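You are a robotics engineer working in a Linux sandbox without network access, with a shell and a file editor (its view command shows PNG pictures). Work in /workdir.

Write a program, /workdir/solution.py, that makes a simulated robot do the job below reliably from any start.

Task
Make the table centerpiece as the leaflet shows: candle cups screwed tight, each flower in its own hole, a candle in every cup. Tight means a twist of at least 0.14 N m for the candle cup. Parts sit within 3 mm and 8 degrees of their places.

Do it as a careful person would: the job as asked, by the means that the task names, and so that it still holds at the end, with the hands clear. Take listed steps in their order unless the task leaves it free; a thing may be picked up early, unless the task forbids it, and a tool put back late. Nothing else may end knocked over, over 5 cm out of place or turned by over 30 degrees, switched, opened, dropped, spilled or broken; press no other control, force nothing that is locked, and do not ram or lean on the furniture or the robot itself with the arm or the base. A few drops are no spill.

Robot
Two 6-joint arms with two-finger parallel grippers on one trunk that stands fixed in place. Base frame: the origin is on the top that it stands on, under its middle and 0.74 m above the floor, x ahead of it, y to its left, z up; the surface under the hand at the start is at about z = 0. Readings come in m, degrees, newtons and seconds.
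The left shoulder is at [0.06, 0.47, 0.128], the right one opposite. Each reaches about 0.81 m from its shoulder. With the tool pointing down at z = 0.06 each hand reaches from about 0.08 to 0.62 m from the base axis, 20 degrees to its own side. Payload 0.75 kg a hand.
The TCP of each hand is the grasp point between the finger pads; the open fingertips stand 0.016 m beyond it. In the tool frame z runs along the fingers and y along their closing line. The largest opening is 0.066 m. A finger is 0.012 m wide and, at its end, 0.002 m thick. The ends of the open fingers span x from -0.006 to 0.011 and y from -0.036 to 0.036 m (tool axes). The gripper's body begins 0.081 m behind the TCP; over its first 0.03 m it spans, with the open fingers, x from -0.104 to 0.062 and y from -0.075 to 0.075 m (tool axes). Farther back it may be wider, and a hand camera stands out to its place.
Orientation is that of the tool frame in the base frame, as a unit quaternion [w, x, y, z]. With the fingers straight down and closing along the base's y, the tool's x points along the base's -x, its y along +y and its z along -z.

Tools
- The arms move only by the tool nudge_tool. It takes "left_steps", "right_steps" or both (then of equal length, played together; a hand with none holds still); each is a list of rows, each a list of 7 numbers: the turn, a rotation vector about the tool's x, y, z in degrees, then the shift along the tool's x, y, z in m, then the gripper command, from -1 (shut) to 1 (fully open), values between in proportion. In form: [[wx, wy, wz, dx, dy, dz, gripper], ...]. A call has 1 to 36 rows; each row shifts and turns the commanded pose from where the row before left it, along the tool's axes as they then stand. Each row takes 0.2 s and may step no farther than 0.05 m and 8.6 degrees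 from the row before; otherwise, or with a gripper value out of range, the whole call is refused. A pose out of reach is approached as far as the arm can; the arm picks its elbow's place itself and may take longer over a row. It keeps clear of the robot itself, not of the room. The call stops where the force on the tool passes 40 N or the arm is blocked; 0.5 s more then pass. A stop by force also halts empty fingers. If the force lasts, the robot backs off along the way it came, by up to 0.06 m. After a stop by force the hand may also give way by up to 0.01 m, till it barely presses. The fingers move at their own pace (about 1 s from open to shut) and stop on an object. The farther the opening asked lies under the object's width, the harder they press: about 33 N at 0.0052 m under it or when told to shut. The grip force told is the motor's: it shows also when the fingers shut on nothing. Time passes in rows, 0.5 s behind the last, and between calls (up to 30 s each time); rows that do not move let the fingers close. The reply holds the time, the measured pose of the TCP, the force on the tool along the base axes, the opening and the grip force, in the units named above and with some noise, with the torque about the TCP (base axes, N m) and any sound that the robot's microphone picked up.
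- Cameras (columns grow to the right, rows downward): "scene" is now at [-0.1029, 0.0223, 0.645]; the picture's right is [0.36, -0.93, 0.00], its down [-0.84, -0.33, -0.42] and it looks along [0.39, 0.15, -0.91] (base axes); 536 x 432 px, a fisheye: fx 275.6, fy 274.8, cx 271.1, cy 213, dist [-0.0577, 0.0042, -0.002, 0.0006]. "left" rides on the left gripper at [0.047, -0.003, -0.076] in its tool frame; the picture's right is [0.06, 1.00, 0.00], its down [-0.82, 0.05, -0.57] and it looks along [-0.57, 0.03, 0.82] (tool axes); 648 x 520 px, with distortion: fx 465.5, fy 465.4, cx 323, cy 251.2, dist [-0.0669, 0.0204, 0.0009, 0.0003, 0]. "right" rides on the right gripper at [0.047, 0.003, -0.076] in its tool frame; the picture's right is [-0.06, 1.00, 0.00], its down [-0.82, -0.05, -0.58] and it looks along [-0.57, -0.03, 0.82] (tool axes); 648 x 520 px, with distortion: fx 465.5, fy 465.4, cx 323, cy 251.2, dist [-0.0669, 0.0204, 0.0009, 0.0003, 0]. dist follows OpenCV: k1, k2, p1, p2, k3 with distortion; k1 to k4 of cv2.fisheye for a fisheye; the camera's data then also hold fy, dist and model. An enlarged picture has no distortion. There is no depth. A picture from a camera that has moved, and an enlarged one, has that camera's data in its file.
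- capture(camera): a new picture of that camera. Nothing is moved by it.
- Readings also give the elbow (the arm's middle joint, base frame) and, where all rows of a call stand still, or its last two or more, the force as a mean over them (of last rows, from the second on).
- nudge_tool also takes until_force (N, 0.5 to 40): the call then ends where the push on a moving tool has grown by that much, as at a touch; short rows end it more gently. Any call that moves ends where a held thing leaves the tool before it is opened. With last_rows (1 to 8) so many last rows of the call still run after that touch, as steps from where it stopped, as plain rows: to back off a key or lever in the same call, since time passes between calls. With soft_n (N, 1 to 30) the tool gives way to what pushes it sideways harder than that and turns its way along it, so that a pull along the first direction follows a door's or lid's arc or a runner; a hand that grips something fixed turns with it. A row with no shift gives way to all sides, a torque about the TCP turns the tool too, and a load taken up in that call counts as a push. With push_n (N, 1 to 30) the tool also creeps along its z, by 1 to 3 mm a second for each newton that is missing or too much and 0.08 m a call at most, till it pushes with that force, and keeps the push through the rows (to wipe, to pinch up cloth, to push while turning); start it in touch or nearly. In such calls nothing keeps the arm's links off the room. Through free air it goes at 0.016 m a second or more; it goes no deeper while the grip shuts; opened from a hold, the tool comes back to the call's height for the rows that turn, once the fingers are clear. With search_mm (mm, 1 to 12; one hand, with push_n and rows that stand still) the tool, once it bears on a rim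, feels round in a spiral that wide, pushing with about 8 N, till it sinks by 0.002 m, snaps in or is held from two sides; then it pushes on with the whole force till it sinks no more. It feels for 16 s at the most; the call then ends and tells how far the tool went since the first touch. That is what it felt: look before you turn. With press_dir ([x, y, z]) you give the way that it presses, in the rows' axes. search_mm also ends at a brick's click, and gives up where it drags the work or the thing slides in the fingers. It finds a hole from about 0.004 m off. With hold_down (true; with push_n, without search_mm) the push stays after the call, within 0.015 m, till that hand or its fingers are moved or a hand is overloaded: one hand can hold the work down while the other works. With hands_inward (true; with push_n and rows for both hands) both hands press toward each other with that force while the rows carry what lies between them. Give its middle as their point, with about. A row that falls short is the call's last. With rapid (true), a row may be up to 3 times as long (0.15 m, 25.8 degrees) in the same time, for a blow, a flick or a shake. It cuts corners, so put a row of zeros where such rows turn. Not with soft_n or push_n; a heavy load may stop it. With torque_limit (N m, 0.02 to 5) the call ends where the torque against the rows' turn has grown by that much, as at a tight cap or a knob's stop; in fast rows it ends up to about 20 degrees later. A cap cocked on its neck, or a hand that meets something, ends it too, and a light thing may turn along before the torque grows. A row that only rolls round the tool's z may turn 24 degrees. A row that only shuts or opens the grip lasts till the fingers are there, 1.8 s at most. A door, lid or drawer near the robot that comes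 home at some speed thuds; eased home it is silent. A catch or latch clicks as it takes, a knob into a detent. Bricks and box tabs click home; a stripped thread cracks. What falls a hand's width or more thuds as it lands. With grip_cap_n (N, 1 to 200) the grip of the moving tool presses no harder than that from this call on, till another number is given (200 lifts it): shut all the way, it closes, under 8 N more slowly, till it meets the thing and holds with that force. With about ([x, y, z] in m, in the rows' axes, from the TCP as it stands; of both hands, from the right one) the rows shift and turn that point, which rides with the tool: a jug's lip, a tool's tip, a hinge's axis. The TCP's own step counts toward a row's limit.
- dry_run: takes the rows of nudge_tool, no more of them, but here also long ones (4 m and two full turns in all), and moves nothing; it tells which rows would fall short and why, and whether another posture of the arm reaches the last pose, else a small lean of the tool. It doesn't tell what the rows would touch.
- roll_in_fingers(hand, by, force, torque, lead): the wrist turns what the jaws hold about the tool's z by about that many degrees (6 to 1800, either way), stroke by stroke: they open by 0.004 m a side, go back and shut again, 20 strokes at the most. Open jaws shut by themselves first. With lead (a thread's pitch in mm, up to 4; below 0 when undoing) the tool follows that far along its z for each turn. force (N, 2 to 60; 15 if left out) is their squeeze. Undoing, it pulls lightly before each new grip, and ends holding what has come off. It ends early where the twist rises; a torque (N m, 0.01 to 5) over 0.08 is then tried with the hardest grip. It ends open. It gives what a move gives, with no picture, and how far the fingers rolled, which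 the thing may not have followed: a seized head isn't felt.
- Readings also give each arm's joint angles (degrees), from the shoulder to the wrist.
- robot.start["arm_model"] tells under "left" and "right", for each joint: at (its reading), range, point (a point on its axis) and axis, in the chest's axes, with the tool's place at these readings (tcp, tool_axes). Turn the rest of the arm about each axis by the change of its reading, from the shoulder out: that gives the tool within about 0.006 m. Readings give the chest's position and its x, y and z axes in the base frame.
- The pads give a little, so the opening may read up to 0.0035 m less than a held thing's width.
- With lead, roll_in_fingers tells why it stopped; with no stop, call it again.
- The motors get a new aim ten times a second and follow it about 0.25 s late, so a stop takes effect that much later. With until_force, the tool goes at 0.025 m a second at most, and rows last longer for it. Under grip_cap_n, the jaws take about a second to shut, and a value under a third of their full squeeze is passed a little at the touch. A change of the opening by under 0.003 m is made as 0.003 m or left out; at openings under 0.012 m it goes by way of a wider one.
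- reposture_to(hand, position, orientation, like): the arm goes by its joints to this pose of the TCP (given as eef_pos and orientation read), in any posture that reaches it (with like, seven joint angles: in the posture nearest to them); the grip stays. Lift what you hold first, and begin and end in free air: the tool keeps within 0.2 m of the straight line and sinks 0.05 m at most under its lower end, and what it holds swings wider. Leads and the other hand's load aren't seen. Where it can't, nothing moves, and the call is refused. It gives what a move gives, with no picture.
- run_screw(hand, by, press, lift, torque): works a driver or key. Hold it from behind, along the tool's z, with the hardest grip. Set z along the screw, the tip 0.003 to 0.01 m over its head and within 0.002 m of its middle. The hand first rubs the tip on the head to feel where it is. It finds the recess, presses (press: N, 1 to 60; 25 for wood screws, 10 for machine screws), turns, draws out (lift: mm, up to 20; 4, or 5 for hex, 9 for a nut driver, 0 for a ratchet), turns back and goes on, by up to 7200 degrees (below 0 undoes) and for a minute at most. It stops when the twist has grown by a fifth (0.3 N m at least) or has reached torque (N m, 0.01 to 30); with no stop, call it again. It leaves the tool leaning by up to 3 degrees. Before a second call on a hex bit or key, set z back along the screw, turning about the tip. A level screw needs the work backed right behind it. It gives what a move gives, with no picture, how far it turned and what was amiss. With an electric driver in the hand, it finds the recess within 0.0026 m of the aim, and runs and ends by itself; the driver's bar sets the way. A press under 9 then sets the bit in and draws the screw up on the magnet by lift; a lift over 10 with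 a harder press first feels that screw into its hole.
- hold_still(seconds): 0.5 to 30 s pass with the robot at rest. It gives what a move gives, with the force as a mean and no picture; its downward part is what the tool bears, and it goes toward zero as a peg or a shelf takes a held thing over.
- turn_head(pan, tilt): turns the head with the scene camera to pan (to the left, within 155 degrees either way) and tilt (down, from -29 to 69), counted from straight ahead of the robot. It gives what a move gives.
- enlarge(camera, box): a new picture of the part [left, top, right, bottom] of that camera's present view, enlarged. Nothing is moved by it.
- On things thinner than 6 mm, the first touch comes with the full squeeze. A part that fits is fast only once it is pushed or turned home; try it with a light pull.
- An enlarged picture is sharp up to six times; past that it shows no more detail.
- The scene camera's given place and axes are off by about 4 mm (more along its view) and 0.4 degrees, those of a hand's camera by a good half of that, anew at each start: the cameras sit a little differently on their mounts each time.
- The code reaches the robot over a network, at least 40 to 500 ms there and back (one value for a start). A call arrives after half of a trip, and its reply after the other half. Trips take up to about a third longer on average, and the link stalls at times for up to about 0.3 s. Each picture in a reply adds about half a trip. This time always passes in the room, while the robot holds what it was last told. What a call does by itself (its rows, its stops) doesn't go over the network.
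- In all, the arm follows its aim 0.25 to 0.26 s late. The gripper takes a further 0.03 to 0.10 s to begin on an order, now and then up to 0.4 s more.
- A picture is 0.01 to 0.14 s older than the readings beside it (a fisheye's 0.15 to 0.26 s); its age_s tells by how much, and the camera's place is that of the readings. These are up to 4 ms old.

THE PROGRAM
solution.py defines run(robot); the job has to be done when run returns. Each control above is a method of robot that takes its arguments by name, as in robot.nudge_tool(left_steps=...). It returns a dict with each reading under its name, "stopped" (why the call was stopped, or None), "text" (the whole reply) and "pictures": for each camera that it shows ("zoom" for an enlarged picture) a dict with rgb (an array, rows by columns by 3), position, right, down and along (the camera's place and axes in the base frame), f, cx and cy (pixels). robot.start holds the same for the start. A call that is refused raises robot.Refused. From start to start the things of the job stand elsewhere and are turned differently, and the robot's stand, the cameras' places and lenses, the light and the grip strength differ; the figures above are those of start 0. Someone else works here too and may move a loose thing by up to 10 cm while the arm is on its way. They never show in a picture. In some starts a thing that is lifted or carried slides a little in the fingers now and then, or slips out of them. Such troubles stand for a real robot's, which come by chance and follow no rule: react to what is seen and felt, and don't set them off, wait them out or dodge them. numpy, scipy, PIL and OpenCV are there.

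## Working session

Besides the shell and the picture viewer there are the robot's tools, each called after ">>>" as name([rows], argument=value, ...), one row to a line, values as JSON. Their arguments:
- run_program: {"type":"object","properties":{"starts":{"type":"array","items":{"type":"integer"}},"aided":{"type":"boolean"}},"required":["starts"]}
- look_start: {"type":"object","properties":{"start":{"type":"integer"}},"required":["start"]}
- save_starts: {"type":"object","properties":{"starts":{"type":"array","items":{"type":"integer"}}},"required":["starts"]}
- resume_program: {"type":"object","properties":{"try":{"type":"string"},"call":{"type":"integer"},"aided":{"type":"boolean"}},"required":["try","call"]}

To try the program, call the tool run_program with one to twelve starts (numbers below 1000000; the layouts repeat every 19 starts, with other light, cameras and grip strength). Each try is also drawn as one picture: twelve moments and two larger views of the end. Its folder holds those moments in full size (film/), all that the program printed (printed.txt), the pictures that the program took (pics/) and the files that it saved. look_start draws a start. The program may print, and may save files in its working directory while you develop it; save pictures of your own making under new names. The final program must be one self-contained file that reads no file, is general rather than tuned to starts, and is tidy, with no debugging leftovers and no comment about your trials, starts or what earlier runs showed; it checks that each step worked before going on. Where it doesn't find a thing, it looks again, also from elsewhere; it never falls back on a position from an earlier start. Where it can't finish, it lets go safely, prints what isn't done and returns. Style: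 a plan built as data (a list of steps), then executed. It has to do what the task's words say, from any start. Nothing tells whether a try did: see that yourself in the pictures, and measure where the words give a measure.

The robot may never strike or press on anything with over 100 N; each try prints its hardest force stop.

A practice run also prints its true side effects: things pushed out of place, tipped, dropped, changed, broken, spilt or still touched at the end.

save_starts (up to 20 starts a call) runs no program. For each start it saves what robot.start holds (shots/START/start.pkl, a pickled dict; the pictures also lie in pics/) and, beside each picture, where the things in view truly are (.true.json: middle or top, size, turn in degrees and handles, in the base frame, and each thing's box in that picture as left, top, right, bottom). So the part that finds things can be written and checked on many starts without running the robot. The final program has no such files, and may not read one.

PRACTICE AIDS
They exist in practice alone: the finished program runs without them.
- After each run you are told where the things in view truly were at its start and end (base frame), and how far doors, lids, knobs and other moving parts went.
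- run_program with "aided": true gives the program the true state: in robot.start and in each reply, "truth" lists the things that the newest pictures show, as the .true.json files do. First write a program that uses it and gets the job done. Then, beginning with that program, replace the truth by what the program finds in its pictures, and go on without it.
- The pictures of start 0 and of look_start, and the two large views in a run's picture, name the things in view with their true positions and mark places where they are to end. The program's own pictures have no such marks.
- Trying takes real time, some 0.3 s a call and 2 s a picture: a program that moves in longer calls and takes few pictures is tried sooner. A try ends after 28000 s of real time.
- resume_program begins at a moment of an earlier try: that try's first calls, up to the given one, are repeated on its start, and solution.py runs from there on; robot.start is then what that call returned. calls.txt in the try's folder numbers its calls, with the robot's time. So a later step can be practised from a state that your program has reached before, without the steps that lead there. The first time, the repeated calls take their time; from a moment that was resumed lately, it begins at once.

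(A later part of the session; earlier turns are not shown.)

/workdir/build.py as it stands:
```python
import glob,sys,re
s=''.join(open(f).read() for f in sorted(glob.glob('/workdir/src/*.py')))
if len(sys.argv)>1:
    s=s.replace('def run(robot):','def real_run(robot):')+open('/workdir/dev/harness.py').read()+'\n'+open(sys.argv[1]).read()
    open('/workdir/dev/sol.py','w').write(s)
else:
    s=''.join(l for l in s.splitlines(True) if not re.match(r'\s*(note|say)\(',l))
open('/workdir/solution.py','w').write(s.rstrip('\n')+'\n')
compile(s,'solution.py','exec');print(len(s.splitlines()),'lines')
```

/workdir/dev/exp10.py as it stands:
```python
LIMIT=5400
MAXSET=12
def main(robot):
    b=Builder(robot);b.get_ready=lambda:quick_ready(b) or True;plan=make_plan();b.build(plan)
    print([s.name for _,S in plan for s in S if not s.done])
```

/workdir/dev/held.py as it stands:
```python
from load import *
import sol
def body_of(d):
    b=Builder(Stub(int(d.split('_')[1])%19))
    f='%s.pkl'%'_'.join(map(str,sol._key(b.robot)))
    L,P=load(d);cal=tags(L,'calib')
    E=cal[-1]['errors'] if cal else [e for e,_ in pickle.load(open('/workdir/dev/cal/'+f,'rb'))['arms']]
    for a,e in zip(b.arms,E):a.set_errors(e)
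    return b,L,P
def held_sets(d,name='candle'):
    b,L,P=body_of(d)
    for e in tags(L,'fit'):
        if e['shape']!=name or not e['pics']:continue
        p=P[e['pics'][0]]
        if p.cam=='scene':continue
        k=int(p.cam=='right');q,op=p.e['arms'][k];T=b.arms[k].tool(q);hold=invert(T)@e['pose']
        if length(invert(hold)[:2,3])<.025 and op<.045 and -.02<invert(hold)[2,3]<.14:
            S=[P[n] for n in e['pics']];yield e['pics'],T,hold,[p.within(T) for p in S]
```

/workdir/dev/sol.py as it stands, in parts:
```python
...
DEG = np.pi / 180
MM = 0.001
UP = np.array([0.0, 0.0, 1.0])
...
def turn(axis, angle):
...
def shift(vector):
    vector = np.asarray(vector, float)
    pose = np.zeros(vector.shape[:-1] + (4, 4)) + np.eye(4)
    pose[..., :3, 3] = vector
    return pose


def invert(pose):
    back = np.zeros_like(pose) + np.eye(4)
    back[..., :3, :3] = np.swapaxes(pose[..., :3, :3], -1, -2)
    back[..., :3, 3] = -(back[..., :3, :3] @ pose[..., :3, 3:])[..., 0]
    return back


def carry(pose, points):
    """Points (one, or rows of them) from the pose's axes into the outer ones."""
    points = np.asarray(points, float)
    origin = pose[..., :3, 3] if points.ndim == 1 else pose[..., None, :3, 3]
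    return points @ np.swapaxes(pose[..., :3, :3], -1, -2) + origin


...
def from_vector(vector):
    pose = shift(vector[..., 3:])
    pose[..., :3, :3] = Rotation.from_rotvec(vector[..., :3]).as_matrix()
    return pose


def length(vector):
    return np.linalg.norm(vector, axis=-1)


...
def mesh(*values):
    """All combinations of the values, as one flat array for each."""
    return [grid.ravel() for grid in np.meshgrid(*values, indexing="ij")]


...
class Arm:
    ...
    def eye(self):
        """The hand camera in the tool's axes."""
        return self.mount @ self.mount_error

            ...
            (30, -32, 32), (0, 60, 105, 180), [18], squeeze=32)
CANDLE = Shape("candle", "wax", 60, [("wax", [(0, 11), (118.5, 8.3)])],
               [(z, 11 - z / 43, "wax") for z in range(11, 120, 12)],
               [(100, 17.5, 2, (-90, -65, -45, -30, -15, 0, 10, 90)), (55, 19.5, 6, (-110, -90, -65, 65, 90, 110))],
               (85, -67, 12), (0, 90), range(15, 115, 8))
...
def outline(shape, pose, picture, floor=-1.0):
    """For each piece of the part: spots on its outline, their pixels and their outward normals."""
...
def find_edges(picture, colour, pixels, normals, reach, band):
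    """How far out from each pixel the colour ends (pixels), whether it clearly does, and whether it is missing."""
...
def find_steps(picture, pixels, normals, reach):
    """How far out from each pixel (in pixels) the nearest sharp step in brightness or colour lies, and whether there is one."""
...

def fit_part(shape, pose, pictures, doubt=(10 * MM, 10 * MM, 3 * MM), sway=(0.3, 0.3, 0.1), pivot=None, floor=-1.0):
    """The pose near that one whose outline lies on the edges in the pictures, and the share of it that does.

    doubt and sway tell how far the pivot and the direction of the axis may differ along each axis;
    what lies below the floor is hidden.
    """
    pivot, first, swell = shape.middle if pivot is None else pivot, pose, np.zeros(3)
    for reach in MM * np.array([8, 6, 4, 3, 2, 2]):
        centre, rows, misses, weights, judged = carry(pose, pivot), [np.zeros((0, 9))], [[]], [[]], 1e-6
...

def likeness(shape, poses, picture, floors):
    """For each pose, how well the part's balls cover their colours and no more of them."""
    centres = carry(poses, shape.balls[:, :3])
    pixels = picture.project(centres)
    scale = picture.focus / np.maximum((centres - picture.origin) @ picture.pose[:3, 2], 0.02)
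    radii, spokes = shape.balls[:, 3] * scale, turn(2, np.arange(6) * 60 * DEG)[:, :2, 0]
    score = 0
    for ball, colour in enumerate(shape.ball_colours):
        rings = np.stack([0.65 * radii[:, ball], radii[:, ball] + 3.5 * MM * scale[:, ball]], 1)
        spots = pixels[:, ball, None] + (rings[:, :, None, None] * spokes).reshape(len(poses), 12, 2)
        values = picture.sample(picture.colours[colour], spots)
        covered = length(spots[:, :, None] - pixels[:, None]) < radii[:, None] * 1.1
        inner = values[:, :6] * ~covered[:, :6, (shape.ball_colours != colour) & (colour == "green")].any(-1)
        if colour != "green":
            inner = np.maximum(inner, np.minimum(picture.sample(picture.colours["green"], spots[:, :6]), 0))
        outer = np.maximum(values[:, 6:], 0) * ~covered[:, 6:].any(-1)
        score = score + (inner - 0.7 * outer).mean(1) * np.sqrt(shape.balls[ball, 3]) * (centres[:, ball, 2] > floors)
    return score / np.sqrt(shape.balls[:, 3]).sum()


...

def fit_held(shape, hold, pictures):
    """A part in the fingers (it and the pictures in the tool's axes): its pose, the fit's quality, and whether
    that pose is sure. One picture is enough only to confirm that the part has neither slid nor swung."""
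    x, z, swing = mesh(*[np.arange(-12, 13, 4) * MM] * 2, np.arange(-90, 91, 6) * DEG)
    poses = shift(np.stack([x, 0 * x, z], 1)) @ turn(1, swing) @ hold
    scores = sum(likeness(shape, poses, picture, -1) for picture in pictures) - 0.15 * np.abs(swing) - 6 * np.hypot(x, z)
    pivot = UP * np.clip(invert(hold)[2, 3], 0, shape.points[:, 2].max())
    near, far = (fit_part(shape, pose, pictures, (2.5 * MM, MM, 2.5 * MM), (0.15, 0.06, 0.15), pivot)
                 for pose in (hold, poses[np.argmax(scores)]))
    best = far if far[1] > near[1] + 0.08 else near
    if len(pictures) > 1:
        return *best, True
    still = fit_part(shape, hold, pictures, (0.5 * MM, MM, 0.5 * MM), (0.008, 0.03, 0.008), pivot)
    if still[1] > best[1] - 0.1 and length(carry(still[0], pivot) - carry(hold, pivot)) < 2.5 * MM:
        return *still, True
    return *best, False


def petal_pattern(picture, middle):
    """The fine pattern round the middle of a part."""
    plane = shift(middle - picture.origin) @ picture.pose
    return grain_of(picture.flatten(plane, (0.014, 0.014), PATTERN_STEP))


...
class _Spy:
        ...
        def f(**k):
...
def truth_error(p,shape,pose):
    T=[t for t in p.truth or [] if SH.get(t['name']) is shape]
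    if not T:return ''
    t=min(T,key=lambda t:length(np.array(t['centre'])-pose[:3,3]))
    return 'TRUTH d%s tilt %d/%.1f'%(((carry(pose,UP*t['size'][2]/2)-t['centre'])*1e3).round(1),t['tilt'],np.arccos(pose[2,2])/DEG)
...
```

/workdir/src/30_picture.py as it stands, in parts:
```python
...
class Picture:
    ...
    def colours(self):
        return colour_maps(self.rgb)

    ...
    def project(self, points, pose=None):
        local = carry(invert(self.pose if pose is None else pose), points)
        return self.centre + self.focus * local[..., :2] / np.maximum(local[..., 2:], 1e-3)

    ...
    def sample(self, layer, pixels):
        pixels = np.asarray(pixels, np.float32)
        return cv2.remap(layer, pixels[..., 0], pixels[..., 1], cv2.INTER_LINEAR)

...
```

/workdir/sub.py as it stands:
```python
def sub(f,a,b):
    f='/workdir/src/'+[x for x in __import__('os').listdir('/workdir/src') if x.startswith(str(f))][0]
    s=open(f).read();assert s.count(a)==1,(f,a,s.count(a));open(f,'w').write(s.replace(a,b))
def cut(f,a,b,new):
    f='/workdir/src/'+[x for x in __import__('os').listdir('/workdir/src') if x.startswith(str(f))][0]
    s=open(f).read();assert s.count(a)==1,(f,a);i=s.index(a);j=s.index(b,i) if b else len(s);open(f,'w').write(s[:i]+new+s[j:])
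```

```bash
cd /workdir; python3 - <<'E'
from sub import *
sub(45,'[(0, 11), (118.5, 8.3)]','[(0, 11), (56, 11), (118.5, 8.7)]')
sub(45,'(z, 11 - z / 43, "wax")','(z, min(11, 13 - z / 28), "wax")')
cut(50,'def fit_part(shape','def likeness(','''def fit_part(shape, pose, pictures, doubt=(10 * MM, 10 * MM, 3 * MM), sway=(0.3, 0.3, 0.1), pivot=None, floor=-1.0,
             by_colour=True):
    """The pose near that one whose outline lies on the edges in the pictures, and the share of it that does.

    doubt and sway tell how far the pivot and the direction of the axis may differ along each axis;
    what lies below the floor is hidden. An edge is where the part's colour ends, or else any sharp step.
    """
    pivot, first, swell = shape.middle if pivot is None else pivot, pose, np.zeros(3)
    blur = 0.6 * MM if by_colour else 0.15 * MM
    for reach in MM * np.array([8, 6, 4, 3, 2, 2] if by_colour else [6, 4, 3, 2, 1.5, 1, 1]):
        centre, rows, misses, weights, judged = carry(pose, pivot), [np.zeros((0, 9))], [[]], [[]], 1e-6
        for picture in pictures:
            scale = picture.scale(centre)
            for piece, spots, pixels, normals in outline(shape, pose, picture, floor):
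                colour, span = shape.pieces[piece][0], int(reach * scale) + 1
                if by_colour:
                    miss, clear, missing = find_edges(picture, colour, pixels, normals, span, int(1.2 * MM * scale) + 2)
                    missing &= picture.sample(picture.colours["green"], pixels[None])[0] < 0
                    judged += np.where(clear, 1, np.where(missing, 1.5, 0.5)).sum()
                else:
                    miss, clear = find_steps(picture, pixels, normals, span)
                    judged += len(pixels)
                slant = (normals * (picture.centre - pixels)).sum(1, keepdims=True) / picture.focus
                across = np.concatenate([normals, slant], 1) @ picture.pose[:3, :3].T
                size = (spots - picture.origin) @ picture.pose[:3, 2] / picture.focus
                rows.append(np.concatenate([np.cross(spots - centre, across), across, np.eye(3)[[piece] * len(spots)]], 1)[clear])
                misses.append((miss * size)[clear])
                weights.append(1 / ((blur / 2 if colour == "green" else blur) + 0.4 * size[clear]))
        rows, misses, weights = (np.concatenate(parts) for parts in (rows, misses, weights))
        prior = np.eye(9)
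        prior[:3, :3] = np.cross(np.eye(3), pose[:3, 2]).T
        spread = np.concatenate([sway, doubt, [blur] * 3])
        wanted = np.concatenate([first[:3, 2] - pose[:3, 2], carry(first, pivot) - centre, np.zeros(3)])
        step = np.append(np.zeros(6), swell)
        for loose in (reach, reach / 2, reach / 3):
            trust = weights / (1 + ((rows @ step - misses) / loose) ** 2) / 2
            step = np.linalg.lstsq(np.concatenate([rows * trust[:, None], prior / spread[:, None], [[*pose[:3, 2] / DEG, *[0] * 6]]]),
                                   np.concatenate([misses * trust, wanted / spread, [0]]), rcond=None)[0]
        pose, swell = shift(centre) @ from_vector(step[:6]) @ shift(-centre) @ pose, step[6:]
    left = rows[:, :6] @ step[:6] + rows[:, 6:] @ np.clip(swell, -1.7 * blur, 1.7 * blur) - misses
    return pose, np.exp(-(left / (3 * blur)) ** 2).sum() / judged


''')
E
python3 build.py dev/exp10.py; cd dev; cat > t42.py <<'E'
from held import *
import time
def cfit(hold,S):
    pivot=UP*np.clip(invert(hold)[2,3],0,.118);fits=[]
    for z,sw in zip(*mesh(np.arange(-16,17,8)*MM,DEG*np.array([-16,-8,0,8,16]))):
        pose=turn(1,sw)@hold@shift(UP*z)
        p,q=fit_part(CANDLE,pose,S,(2.5*MM,MM,2.5*MM),(.15,.06,.15),pivot-UP*z,by_colour=False);fits.append((q,p))
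    return fits
ims=[]
for d in sys.argv[1:]:
  for pics,T,hold,S in held_sets(d):
    t0=time.time();F=cfit(hold,S);q,p=max(F,key=lambda f:f[0])
    rival=max([f[0] for f in F if length(f[1][:3,3]-p[:3,3])>.0015] or [0])
    p1=max(cfit(hold,S[:1]),key=lambda f:f[0]) if len(S)>1 else (q,p)
    print(d,pics[-1],len(S),'q%.2f r%.2f'%(q,rival),'n',sum(length(f[1][:3,3]-p[:3,3])<.001 for f in F),'ang%.0f'%(np.arctan2(-p[0,2],-p[2,2])/DEG),(invert(p)[:3,3]*1e3).round(1),'one',(carry(invert(p),p1[1][:3,3])*1e3).round(1),truth_error(S[0],CANDLE,T@p)[6:],flush=True)
E
python3 t42.py 33_4 > /tmp/o1 & python3 t42.py 33_13 > /tmp/o2; wait; cat /tmp/o1 /tmp/o2 | sed 's/  */ /g'
```

```text
2122 lines
33_4 1003 1 q0.62 r0.58 n 1 ang-8 [ 10.5 0.4 132.4] one [0. 0. 0.] d[ -0.2 -58.3 24. ] tilt 0/7.3
33_4 1008 2 q0.48 r0.48 n 5 ang-8 [ 11.7 1.9 103.9] one [ 0.5 0.2 -13. ] d[ 1.6 1.9 -7.2] tilt 62/69.4
33_4 1014 2 q0.77 r0.71 n 1 ang-0 [ -0.8 -0. 102.9] one [ 0.7 0.2 -1.2] d[ 0.2 0.7 -0.5] tilt 76/75.9
33_4 1023 2 q0.80 r0.65 n 2 ang-109 [ 4.4 0. 39.1] one [-0.6 -0. -1.1] d[ 0.7 1.6 -0.7] tilt 76/75.9
33_4 1083 1 q0.80 r0.66 n 3 ang9 [ 1.1 0. 99.4] one [0. 0. 0.] d[-1.3 0.6 2.8] tilt 0/0.6
33_4 1088 2 q0.87 r0.79 n 2 ang10 [ -0.4 0. 101. ] one [ 0.3 0. -0.3] d[ 2.1 -0.1 -0.2] tilt 70/70.0
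33_4 1100 2 q0.89 r0.70 n 2 ang-90 [ 6.7 0.3 39.9] one [-0.2 0. 0.1] d[ 2.8 0.1 -0.3] tilt 70/70.0
33_4 1106 2 q0.82 r0.74 n 6 ang-90 [ 5.5 0.2 38.9] one [-1.4 0.1 -1. ] d[ 2.2 -1.7 1.3] tilt 50/50.1
33_4 1143 1 q0.84 r0.84 n 4 ang-0 [ -0.9 -0.3 102.5] one [0. 0. 0.] d[ 0.1 -0.5 0.8] tilt 1/0.7
33_4 1148 2 q0.87 r0.74 n 9 ang-0 [ -0.7 -0.3 102.4] one [ 0.1 -0.2 -0.3] d[0.4 0.4 0.3] tilt 46/46.1
33_4 1158 2 q0.88 r0.67 n 10 ang-88 [ 5.7 -0.2 56.4] one [ 0.3 -0.1 0.5] d[0.5 0.4 1.3] tilt 45/45.5
33_4 1164 2 q0.86 r0.68 n 5 ang-88 [ 5.5 -0.2 56.6] one [-0.1 -0. 0.4] d[ 2.5 -0.5 0.2] tilt 48/48.4
33_4 1174 2 q0.88 r0.64 n 2 ang-66 [ 2.8 -0.2 104.4] one [ 0.2 -0. 0. ] d[ 2.4 -0.5 0.6] tilt 47/47.3
33_4 1179 1 q0.74 r0.71 n 1 ang-22 [ 9. -0.5 108.6] one [0. 0. 0.] d[ 3.3 -36.4 15.9] tilt 1/42.9
33_4 1184 2 q0.37 r0.34 n 1 ang-39 [ 6. -0.3 105. ] one [-31.5 2.7 13.5] d[-18.7 -14.4 -0.9] tilt 38/32.3
33_4 1190 2 q0.82 r0.61 n 3 ang-65 [ 3.3 -0.2 105.6] one [ 1.1 0. -1.5] d[-0.4 -0.1 -1.6] tilt 91/91.2
33_4 1222 1 q0.94 r0.93 n 2 ang92 [-6.9 -0.5 49.7] one [0. 0. 0.] d[-1.8 -5.7 -1.2] tilt 91/92.4
33_4 1227 2 q0.84 r0.74 n 7 ang91 [-6.1 -0.3 52.6] one [-0.8 0.1 4.9] d[ 1. -1.8 1.1] tilt 38/38.2
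33_4 1236 2 q0.81 r0.66 n 4 ang11 [ -1.7 -0.4 101. ] one [-0.5 0.1 0.6] d[ 1.3 -1.4 0.7] tilt 37/37.4
33_4 1240 1 q0.73 r0.68 n 1 ang10 [ 1.6 -0.4 98.6] one [0. 0. 0.] d[-1. -1.6 3.8] tilt 1/0.9
33_4 1245 2 q0.79 r0.72 n 1 ang11 [ -0.9 -0.3 102.8] one [ 1.1 -0. -2.1] d[ 0.7 -1.9 -0.5] tilt 63/63.0
33_4 1249 1 q0.73 r0.71 n 3 ang3 [ 12. -0.1 132.4] one [0. 0. 0.] d[ -1.6 -3.1 -31. ] tilt 1/7.2
33_4 1254 2 q0.67 r0.60 n 1 ang11 [ -0.6 -0.6 114.2] one [ 1.6 0.2 -3.2] d[-6.9 6.8 -2.8] tilt 76/75.6
33_4 1258 1 q0.69 r0.67 n 2 ang6 [ 7.3 -0.1 118.2] one [0. 0. 0.] d[ -4. -3.4 -16.1] tilt 5/0.2
33_4 1305 1 q0.83 r0.80 n 3 ang66 [-6.3 0.1 75.7] one [0. 0. 0.] d[-55.8 -48.1 47.8] tilt 91/63.7
33_4 1310 2 q0.49 r0.48 n 2 ang95 [-7.6 -0.5 47.8] one [ 34.9 -2.9 -14. ] d[ 3.5 -7.3 4. ] tilt 123/56.2
33_4 1316 2 q0.48 r0.47 n 1 ang72 [-9.9 -0. 55. ] one [ 6.4 0.1 -17.7] d[ 0.5 -3.7 3.3] tilt 139/22.1
33_4 1330 2 q0.56 r0.51 n 4 ang-44 [ 1.1 0.1 92.1] one [-5.2 0.4 4.3] d[-2.2 -9.1 8. ] tilt 137/43.2
33_4 1334 1 q0.85 r0.77 n 1 ang-41 [ 0.1 -0.2 88.1] one [0. 0. 0.] d[ 0.6 -2.1 15.7] tilt 176/7.2
33_4 1340 2 q0.47 r0.44 n 2 ang-48 [ 3.6 -0. 100.4] one [-24.9 4.4 18.1] d[-1.4 -4.3 -0.8] tilt 97/83.3
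33_4 1345 1 q0.96 r0.95 n 1 ang-24 [ 4.7 -0.6 88. ] one [0. 0. 0.] d[10.3 5. 19.8] tilt 174/23.6
33_13 1071 1 q0.80 r0.67 n 2 ang10 [ 1.4 0.8 98.6] one [0. 0. 0.] d[-4.4 56.9 55.8] tilt 0/0.4
33_13 1076 2 q0.68 r0.61 n 4 ang11 [ -2.5 0.7 102. ] one [-0.4 0.6 3. ] d[-1.9 -1. -1.9] tilt 59/60.4
33_13 1087 2 q0.71 r0.70 n 2 ang-119 [ 7.2 -0.4 39.3] one [-2.9 -0. -0.9] d[-1.7 -0.2 0.8] tilt 59/60.0
33_13 1092 2 q0.81 r0.70 n 9 ang-119 [ 8.2 -0.1 38.7] one [-4.3 -0.4 -2.6] d[-1.2 0.6 -0. ] tilt 69/69.2
33_13 1101 2 q0.81 r0.66 n 1 ang11 [ -0.5 0.9 100. ] one [-0.4 0.1 0.5] d[-1.6 0.2 -0.3] tilt 69/68.6
33_13 1105 1 q0.77 r0.72 n 2 ang10 [ 1.7 0.7 97.8] one [0. 0. 0.] d[-2.2 0.3 2.7] tilt 1/1.0
33_13 1110 2 q0.79 r0.77 n 1 ang11 [-0.3 0.8 99.8] one [-0.4 -0.1 1.1] d[-3.3 -1.8 0.4] tilt 57/56.8
33_13 1116 2 q0.80 r0.68 n 1 ang10 [ 0.1 0.8 99.4] one [ 1.2 0. -1.8] d[-3.1 -0.5 1.3] tilt 39/38.8
33_13 1126 2 q0.41 r0.39 n 2 ang96 [-5.5 -1.1 32.3] one [-34.8 4.3 -31.2] d[-9.4 -4.3 -2. ] tilt 39/44.4
33_13 1160 1 q0.79 r0.67 n 3 ang10 [ 2.9 1.1 97.8] one [0. 0. 0.] d[-0.1 -2. 3.1] tilt 0/0.5
33_13 1165 2 q0.85 r0.63 n 4 ang10 [ 0.6 0.9 100. ] one [ 0. -0. -0.8] d[ 0.1 0.2 -0.5] tilt 78/78.3
33_13 1181 2 q0.91 r0.79 n 6 ang93 [-6.5 0.1 41.2] one [-0.7 -0. 2.7] d[ 1.3 1.3 -0.5] tilt 78/78.2
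33_13 1186 2 q0.89 r0.51 n 5 ang93 [-6.7 0.1 41.4] one [-0.9 0. 3.4] d[-0.5 1.5 -0.3] tilt 76/76.0
33_13 1195 2 q0.86 r0.65 n 3 ang-45 [ 2.1 0.7 98.3] one [ 0.2 -0. -0.3] d[-0.3 0.8 -1.1] tilt 76/76.0
33_13 1200 1 q0.93 r0.92 n 1 ang-45 [ 2.8 0.7 100.4] one [0. 0. 0.] d[-0.9 -1.4 -1.2] tilt 0/0.3
33_13 1245 1 q0.99 r0.99 n 1 ang-31 [ 0.4 0.6 103. ] one [0. 0. 0.] d[-0.8 -4.9 0.3] tilt 0/1.9
33_13 1250 2 q0.90 r0.88 n 1 ang-31 [ 0.5 1.1 104.8] one [-8. 7.6 0.3] d[-1.7 -0.1 -1.3] tilt 22/20.9
33_13 1256 2 q0.94 r0.89 n 8 ang-30 [ 0.6 0.9 104.1] one [-2.7 -3.3 -0.7] d[-2.4 0.4 -0.8] tilt 71/71.1
33_13 1261 2 q0.65 r0.62 n 1 ang-78 [-15.9 2.5 132.8] one [ 0.5 -0.1 0.2] d[-37.6 -6.8 50.7] tilt 75/114.8
33_13 1293 1 q0.92 r0.92 n 4 ang-92 [ 9.7 -0.6 53.3] one [0. 0. 0.] d[ 0.9 -1.1 -1.3] tilt 91/92.4
33_13 1298 2 q0.83 r0.66 n 6 ang-91 [ 9.4 -0.6 54.3] one [ 1.1 -0.1 1.3] d[ 0.5 -0.5 0.6] tilt 70/70.4
33_13 1308 2 q0.92 r0.58 n 3 ang-65 [ 1.2 0.5 101.6] one [-0.1 -0.1 -0.4] d[ 0.1 -1.5 -0.1] tilt 68/68.2
33_13 1312 1 q0.89 r0.88 n 3 ang-66 [ 2.8 0.3 103.4] one [0. 0. 0.] d[-0.9 -3.2 -0.8] tilt 0/1.3
33_13 1355 1 q0.92 r0.91 n 3 ang-90 [ 6.7 0.9 54.8] one [0. 0. 0.] d[-4.8 -1.2 -1.1] tilt 91/91.7
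33_13 1360 2 q0.89 r0.57 n 6 ang-90 [ 6.4 0.8 55.4] one [ 2.3 -0.1 3.3] d[-0.5 -2.6 1.4] tilt 48/48.3
33_13 1374 2 q0.92 r0.64 n 6 ang-46 [ 3. -0.2 101.9] one [-0.4 0. -2.3] d[ 0. -1.6 0.6] tilt 48/48.5
33_13 1378 1 q0.94 r0.93 n 2 ang-47 [ 3.2 -0.1 102.4] one [0. 0. 0.] d[-1.6 -2.4 0.8] tilt 1/0.9
```

```bash
cd /workdir/dev; cat > t43.py <<'E'
from held import *
K={'33_4':{1088:(10,-.4,101),1148:(0,-.7,102.4),1236:(11,-1.7,101),1245:(11,-.9,102.8),1174:(-66,2.8,104.4),1158:(-88,5.7,56.4)},'33_13':{1101:(11,-.5,100),1116:(10,.1,99.4),1165:(10,.6,100),1195:(-45,2.1,98.3),1308:(-65,1.2,101.6),1374:(-46,3,101.9)}}
def nominal(a,x,z):
    h=turn(1,a*DEG+np.pi)@shift([-x*MM,0,-z*MM]);return h
SETS=[]
for d in K:
  for pics,T,hold,S in held_sets(d):
    if pics[-1] in K[d]:SETS.append((pics[-1],nominal(*K[d][pics[-1]]),S))
def F(sh,h,S):
    for _ in range(2):h,q=fit_part(sh,h,S,(4*MM,MM,4*MM),(.15,.06,.15),UP*invert(h)[2,3],by_colour=False)
    return h,q
if __name__=='__main__':
 for Lc,rt,zk in[(118.5,8.7,56),(120,8.7,56),(120,8.5,56),(120,8.5,60),(120,8.8,54),(121,8.6,56),(119.2,8.6,56)]:
    sh=copy.copy(CANDLE);sp=turn(2,np.arange(0,360,10)*DEG)[:,:3,0];sh.pieces=[('wax',MM*np.concatenate([r*sp+z*UP for z,r in[(0,11),(zk,11),(Lc,rt)]]))]
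    Q=[];D=[]
    for n,h,S in SETS:
        h2,q=F(sh,h,S);h1,_=F(sh,h2,S[:1]);Q.append(q);D.append(carry(invert(h2),h1[:3,3])[2]*1e3)
    print(Lc,rt,zk,'q %.3f'%np.mean(Q),np.round(Q,2),np.round(D,1),flush=True)
E
python3 t43.py | sed 's/  */ /g'
```

```text
118.5 8.7 56 q 0.855 [0.87 0.87 0.87 0.89 0.81 0.82 0.81 0.8 0.84 0.86 0.92 0.9 ] [-1.2 -1. -0.1 -0.8 -0.5 -1.3 -0.9 -1.7 -0.6 -0.3 -0.6 -1.5]
120 8.7 56 q 0.850 [0.87 0.86 0.87 0.84 0.82 0.83 0.84 0.8 0.83 0.86 0.88 0.9 ] [-1.9 -2. 0.2 -0.8 -0.6 -1.5 -0.6 -1.6 -0.7 -0.3 -0.9 -1.7]
120 8.5 56 q 0.864 [0.9 0.89 0.88 0.85 0.83 0.83 0.83 0.84 0.84 0.87 0.89 0.93] [-0.9 -0.9 -0.5 -0.2 0. -0.7 0.4 -0.9 0.1 0.3 -0.1 -0.7]
120 8.5 60 q 0.858 [0.9 0.87 0.87 0.85 0.82 0.83 0.83 0.82 0.85 0.87 0.88 0.91] [-1. -1. 0.2 -0.4 -0.1 -0.9 0.1 -1.1 -0.1 0.1 -0.2 -1.2]
120 8.8 54 q 0.832 [0.85 0.86 0.87 0.81 0.8 0.79 0.81 0.79 0.83 0.85 0.86 0.88] [-2.2 -2.5 0.5 -1. -0.8 -1.7 -0.8 -1.9 -0.8 -0.6 -1.1 -2.2]
121 8.6 56 q 0.845 [0.86 0.87 0.86 0.83 0.82 0.81 0.82 0.83 0.84 0.86 0.85 0.89] [-2.5 -2.2 0.1 -2.5 -0.2 -1.1 -0.7 -1.2 -0.3 0.1 -0.2 -1.2]
119.2 8.6 56 q 0.866 [0.89 0.87 0.89 0.88 0.84 0.82 0.8 0.83 0.86 0.87 0.92 0.92] [-0.9 -0.9 -0.2 -0.6 -0.2 -1. -0.1 -1.2 -0.3 0.1 -0.3 -1.1]
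```

```bash
cd /workdir; python3 - <<'E'
from sub import *
sub(45,'(118.5, 8.7)]','(119.5, 8.5)]')
sub(45,'13 - z / 28','13.2 - z / 25')
cut(50,'def fit_held(','def petal_pattern','''def sharpness(shape, poses, picture):
    """For poses that differ by small shifts only, how much of the part's outline lies on steps in the picture."""
    pose, score = poses[len(poses) // 2], np.zeros(len(poses))
    for _, spots, _, normals in outline(shape, pose, picture):
        pixels = picture.project(spots[::2] + (poses - pose)[:, None, :3, 3])
        span = 0.8 * MM * picture.scale(carry(pose, shape.middle)) * normals[::2]
        steps = length(picture.sample(picture.tones, pixels + span) - picture.sample(picture.tones, pixels - span))
        score += np.tanh(steps / 0.25).mean(1)
    return score


def likely_holds(shape, hold, pictures):
    """How a part may lie in the fingers if it has slid or swung there. The pale candle is told by its edges, not its colour."""
    if shape is not CANDLE:
        x, z, swing = mesh(*[np.arange(-12, 13, 4) * MM] * 2, np.arange(-90, 91, 6) * DEG)
        poses = shift(np.stack([x, 0 * x, z], 1)) @ turn(1, swing) @ hold
        scores = sum(likeness(shape, poses, picture, -1) for picture in pictures)
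        return [poses[np.argmax(scores - 0.15 * np.abs(swing) - 6 * np.hypot(x, z))]]
    x, z = mesh(np.arange(-6, 6.1, 1.5) * MM, np.arange(-18, 18.1, 1.5) * MM)
    swings, found = np.arange(-40, 41) * DEG, []
    for start in (hold, hold @ shift(2 * shape.middle) @ turn(1, np.pi)):
        poses = turn(1, swings)[:, None] @ start @ shift(np.stack([x, 0 * x, z], 1))
        scores = np.array([sum(sharpness(shape, row, picture) for picture in pictures) for row in poses])
        scores -= 0.15 * np.abs(swings)[:, None] + 3 * np.hypot(2 * x, z)
        found.append(poses[np.unravel_index(np.argmax(scores), scores.shape)])
    return found


def fit_held(shape, hold, pictures):
    """A part in the fingers (it and the pictures in the tool's axes): its pose, the fit's quality, and whether
    that pose is sure. One picture is enough only to confirm that the part has neither slid nor swung."""
    def fit(pose, doubt=(2.5 * MM, MM, 2.5 * MM), sway=(0.15, 0.06, 0.15)):
        return fit_part(shape, pose, pictures, doubt, sway, pivot, by_colour=shape is not CANDLE)

    pivot = UP * np.clip(invert(hold)[2, 3], 0, shape.points[:, 2].max())
    near, far = fit(hold), max(map(fit, likely_holds(shape, hold, pictures)), key=lambda result: result[1])
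    best = far if far[1] > near[1] + 0.08 else near
    if len(pictures) > 1:
        return *best, True
    still = fit(hold, (0.5 * MM, MM, 0.5 * MM), (0.008, 0.03, 0.008))
    if still[1] > best[1] - 0.1 and length(carry(still[0], pivot) - carry(hold, pivot)) < 2.5 * MM:
        return *still, True
    return *best, False


''')
E
python3 build.py dev/exp10.py; cd dev; cat > t44.py <<'E'
from t43 import *
import time
rng=np.random.default_rng(int(sys.argv[1]))
for n,h,S in SETS[int(sys.argv[1])::2]:
    g,q=F(CANDLE,h,S);o=[]
    for k in range(5):
        s,sw=[(1,.5),(3,2),(6,5),(10,12),(14,30)][k];sg=rng.choice([-1,1],3)
        p=turn(1,sg[0]*sw*DEG)@g@shift([sg[2]*min(s/3,3)*MM,0,sg[1]*s*MM])
        if k==4:p=turn(1,3*DEG)@g@shift(2*CANDLE.middle)@turn(1,np.pi) if n in(1158,) else p
        t0=time.time()
        for SS in(S,S[:1]):
            r,qq,sure=fit_held(CANDLE,p,SS);e=carry(invert(g),r[:3,3])*1e3
            o.append('%s%.1f/%.0f q%.0f'%('' if sure else '?',length(e[:2]),e[2],qq*100))
        o.append('|')
    print(n,' '.join(o),'%.1fs'%(time.time()-t0),flush=True)
E
python3 t44.py 0 > /tmp/o1 & python3 t44.py 1 > /tmp/o2; wait; cat /tmp/o1 /tmp/o2
```

```text
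2149 lines
1088 0.0/-0 q90 0.1/0 q87 | 0.0/-0 q90 ?0.6/-1 q87 | 0.0/-0 q90 ?1.3/-3 q81 | 0.1/2 q87 ?1.6/7 q83 | 0.0/0 q90 ?2.3/10 q82 | 0.5s
1158 0.0/0 q89 0.4/1 q90 | 0.1/0 q89 ?0.8/1 q91 | 0.0/0 q89 ?1.0/2 q89 | 0.0/0 q89 ?2.9/4 q85 | 0.0/0 q88 ?0.3/-0 q90 | 0.6s
1236 0.0/-0 q85 0.2/-0 q84 | 0.0/-0 q84 ?0.3/-0 q85 | 0.1/-0 q83 ?0.3/-0 q85 | 0.0/-0 q84 ?0.1/0 q86 | 0.0/-0 q84 ?0.2/0 q86 | 0.5s
1101 0.0/0 q81 0.1/0 q79 | 0.0/0 q81 ?0.2/0 q82 | 0.0/-0 q81 ?0.7/-1 q84 | 0.0/-0 q81 ?0.3/-0 q80 | 0.0/-0 q81 ?0.4/-0 q81 | 0.5s
1165 0.0/-0 q85 0.3/0 q86 | 0.0/0 q85 0.3/2 q83 | 0.0/-0 q85 ?0.1/-0 q86 | 0.0/-0 q85 ?0.1/-0 q85 | 0.0/-0 q84 ?0.0/-0 q86 | 0.6s
1308 0.0/-0 q92 0.5/-0 q91 | 0.0/0 q91 1.0/-1 q84 | 0.1/-0 q92 ?0.6/-1 q91 | 0.0/0 q92 ?0.4/2 q89 | 0.0/0 q92 ?0.4/-0 q89 | 0.6s
1148 0.0/0 q89 0.2/1 q85 | 0.0/-0 q89 0.3/-2 q81 | 0.1/1 q81 ?0.2/-0 q89 | 0.1/0 q89 ?0.4/2 q84 | 0.0/-0 q88 ?0.2/0 q87 | 0.6s
1174 0.0/0 q88 0.3/1 q88 | 0.0/-0 q87 ?0.2/-1 q88 | 0.2/1 q80 ?1.2/4 q80 | 0.0/0 q87 ?0.7/-2 q86 | 0.0/0 q87 ?0.2/0 q86 | 0.5s
1245 0.0/-0 q83 0.7/-1 q86 | 0.0/-0 q83 ?0.6/-1 q87 | 0.0/-0 q83 ?1.1/-2 q86 | 0.0/-0 q81 ?1.1/-2 q86 | 0.0/-0 q81 ?0.5/-0 q88 | 0.6s
1116 0.0/-0 q83 0.8/-1 q87 | 0.0/0 q84 ?0.7/-0 q87 | 0.0/-0 q84 ?1.3/-2 q90 | 0.0/0 q83 ?0.9/-1 q89 | 0.0/-0 q83 ?0.8/-1 q88 | 0.5s
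1195 0.0/0 q87 0.4/1 q95 | 0.0/-0 q86 ?0.1/-0 q94 | 0.0/0 q87 ?0.3/1 q95 | 0.0/0 q87 ?0.2/0 q95 | 0.0/0 q86 ?0.2/0 q95 | 0.5s
1374 0.0/-0 q93 0.1/1 q88 | 0.0/-0 q94 0.3/-3 q90 | 0.0/0 q94 ?0.1/1 q90 | 0.0/-0 q93 ?0.1/-1 q91 | 0.0/-0 q93 ?0.1/-1 q93 | 0.5s
```

```bash
cd /workdir && wc -l src/*.py
```

```text
    97 src/10_geometry.py
   178 src/20_arm.py
   121 src/30_picture.py
   144 src/40_planter.py
    88 src/45_things.py
   303 src/50_seeing.py
   280 src/60_motion.py
   197 src/70_survey.py
   288 src/80_handling.py
   261 src/85_fitting.py
   102 src/90_plan.py
  2059 total
```

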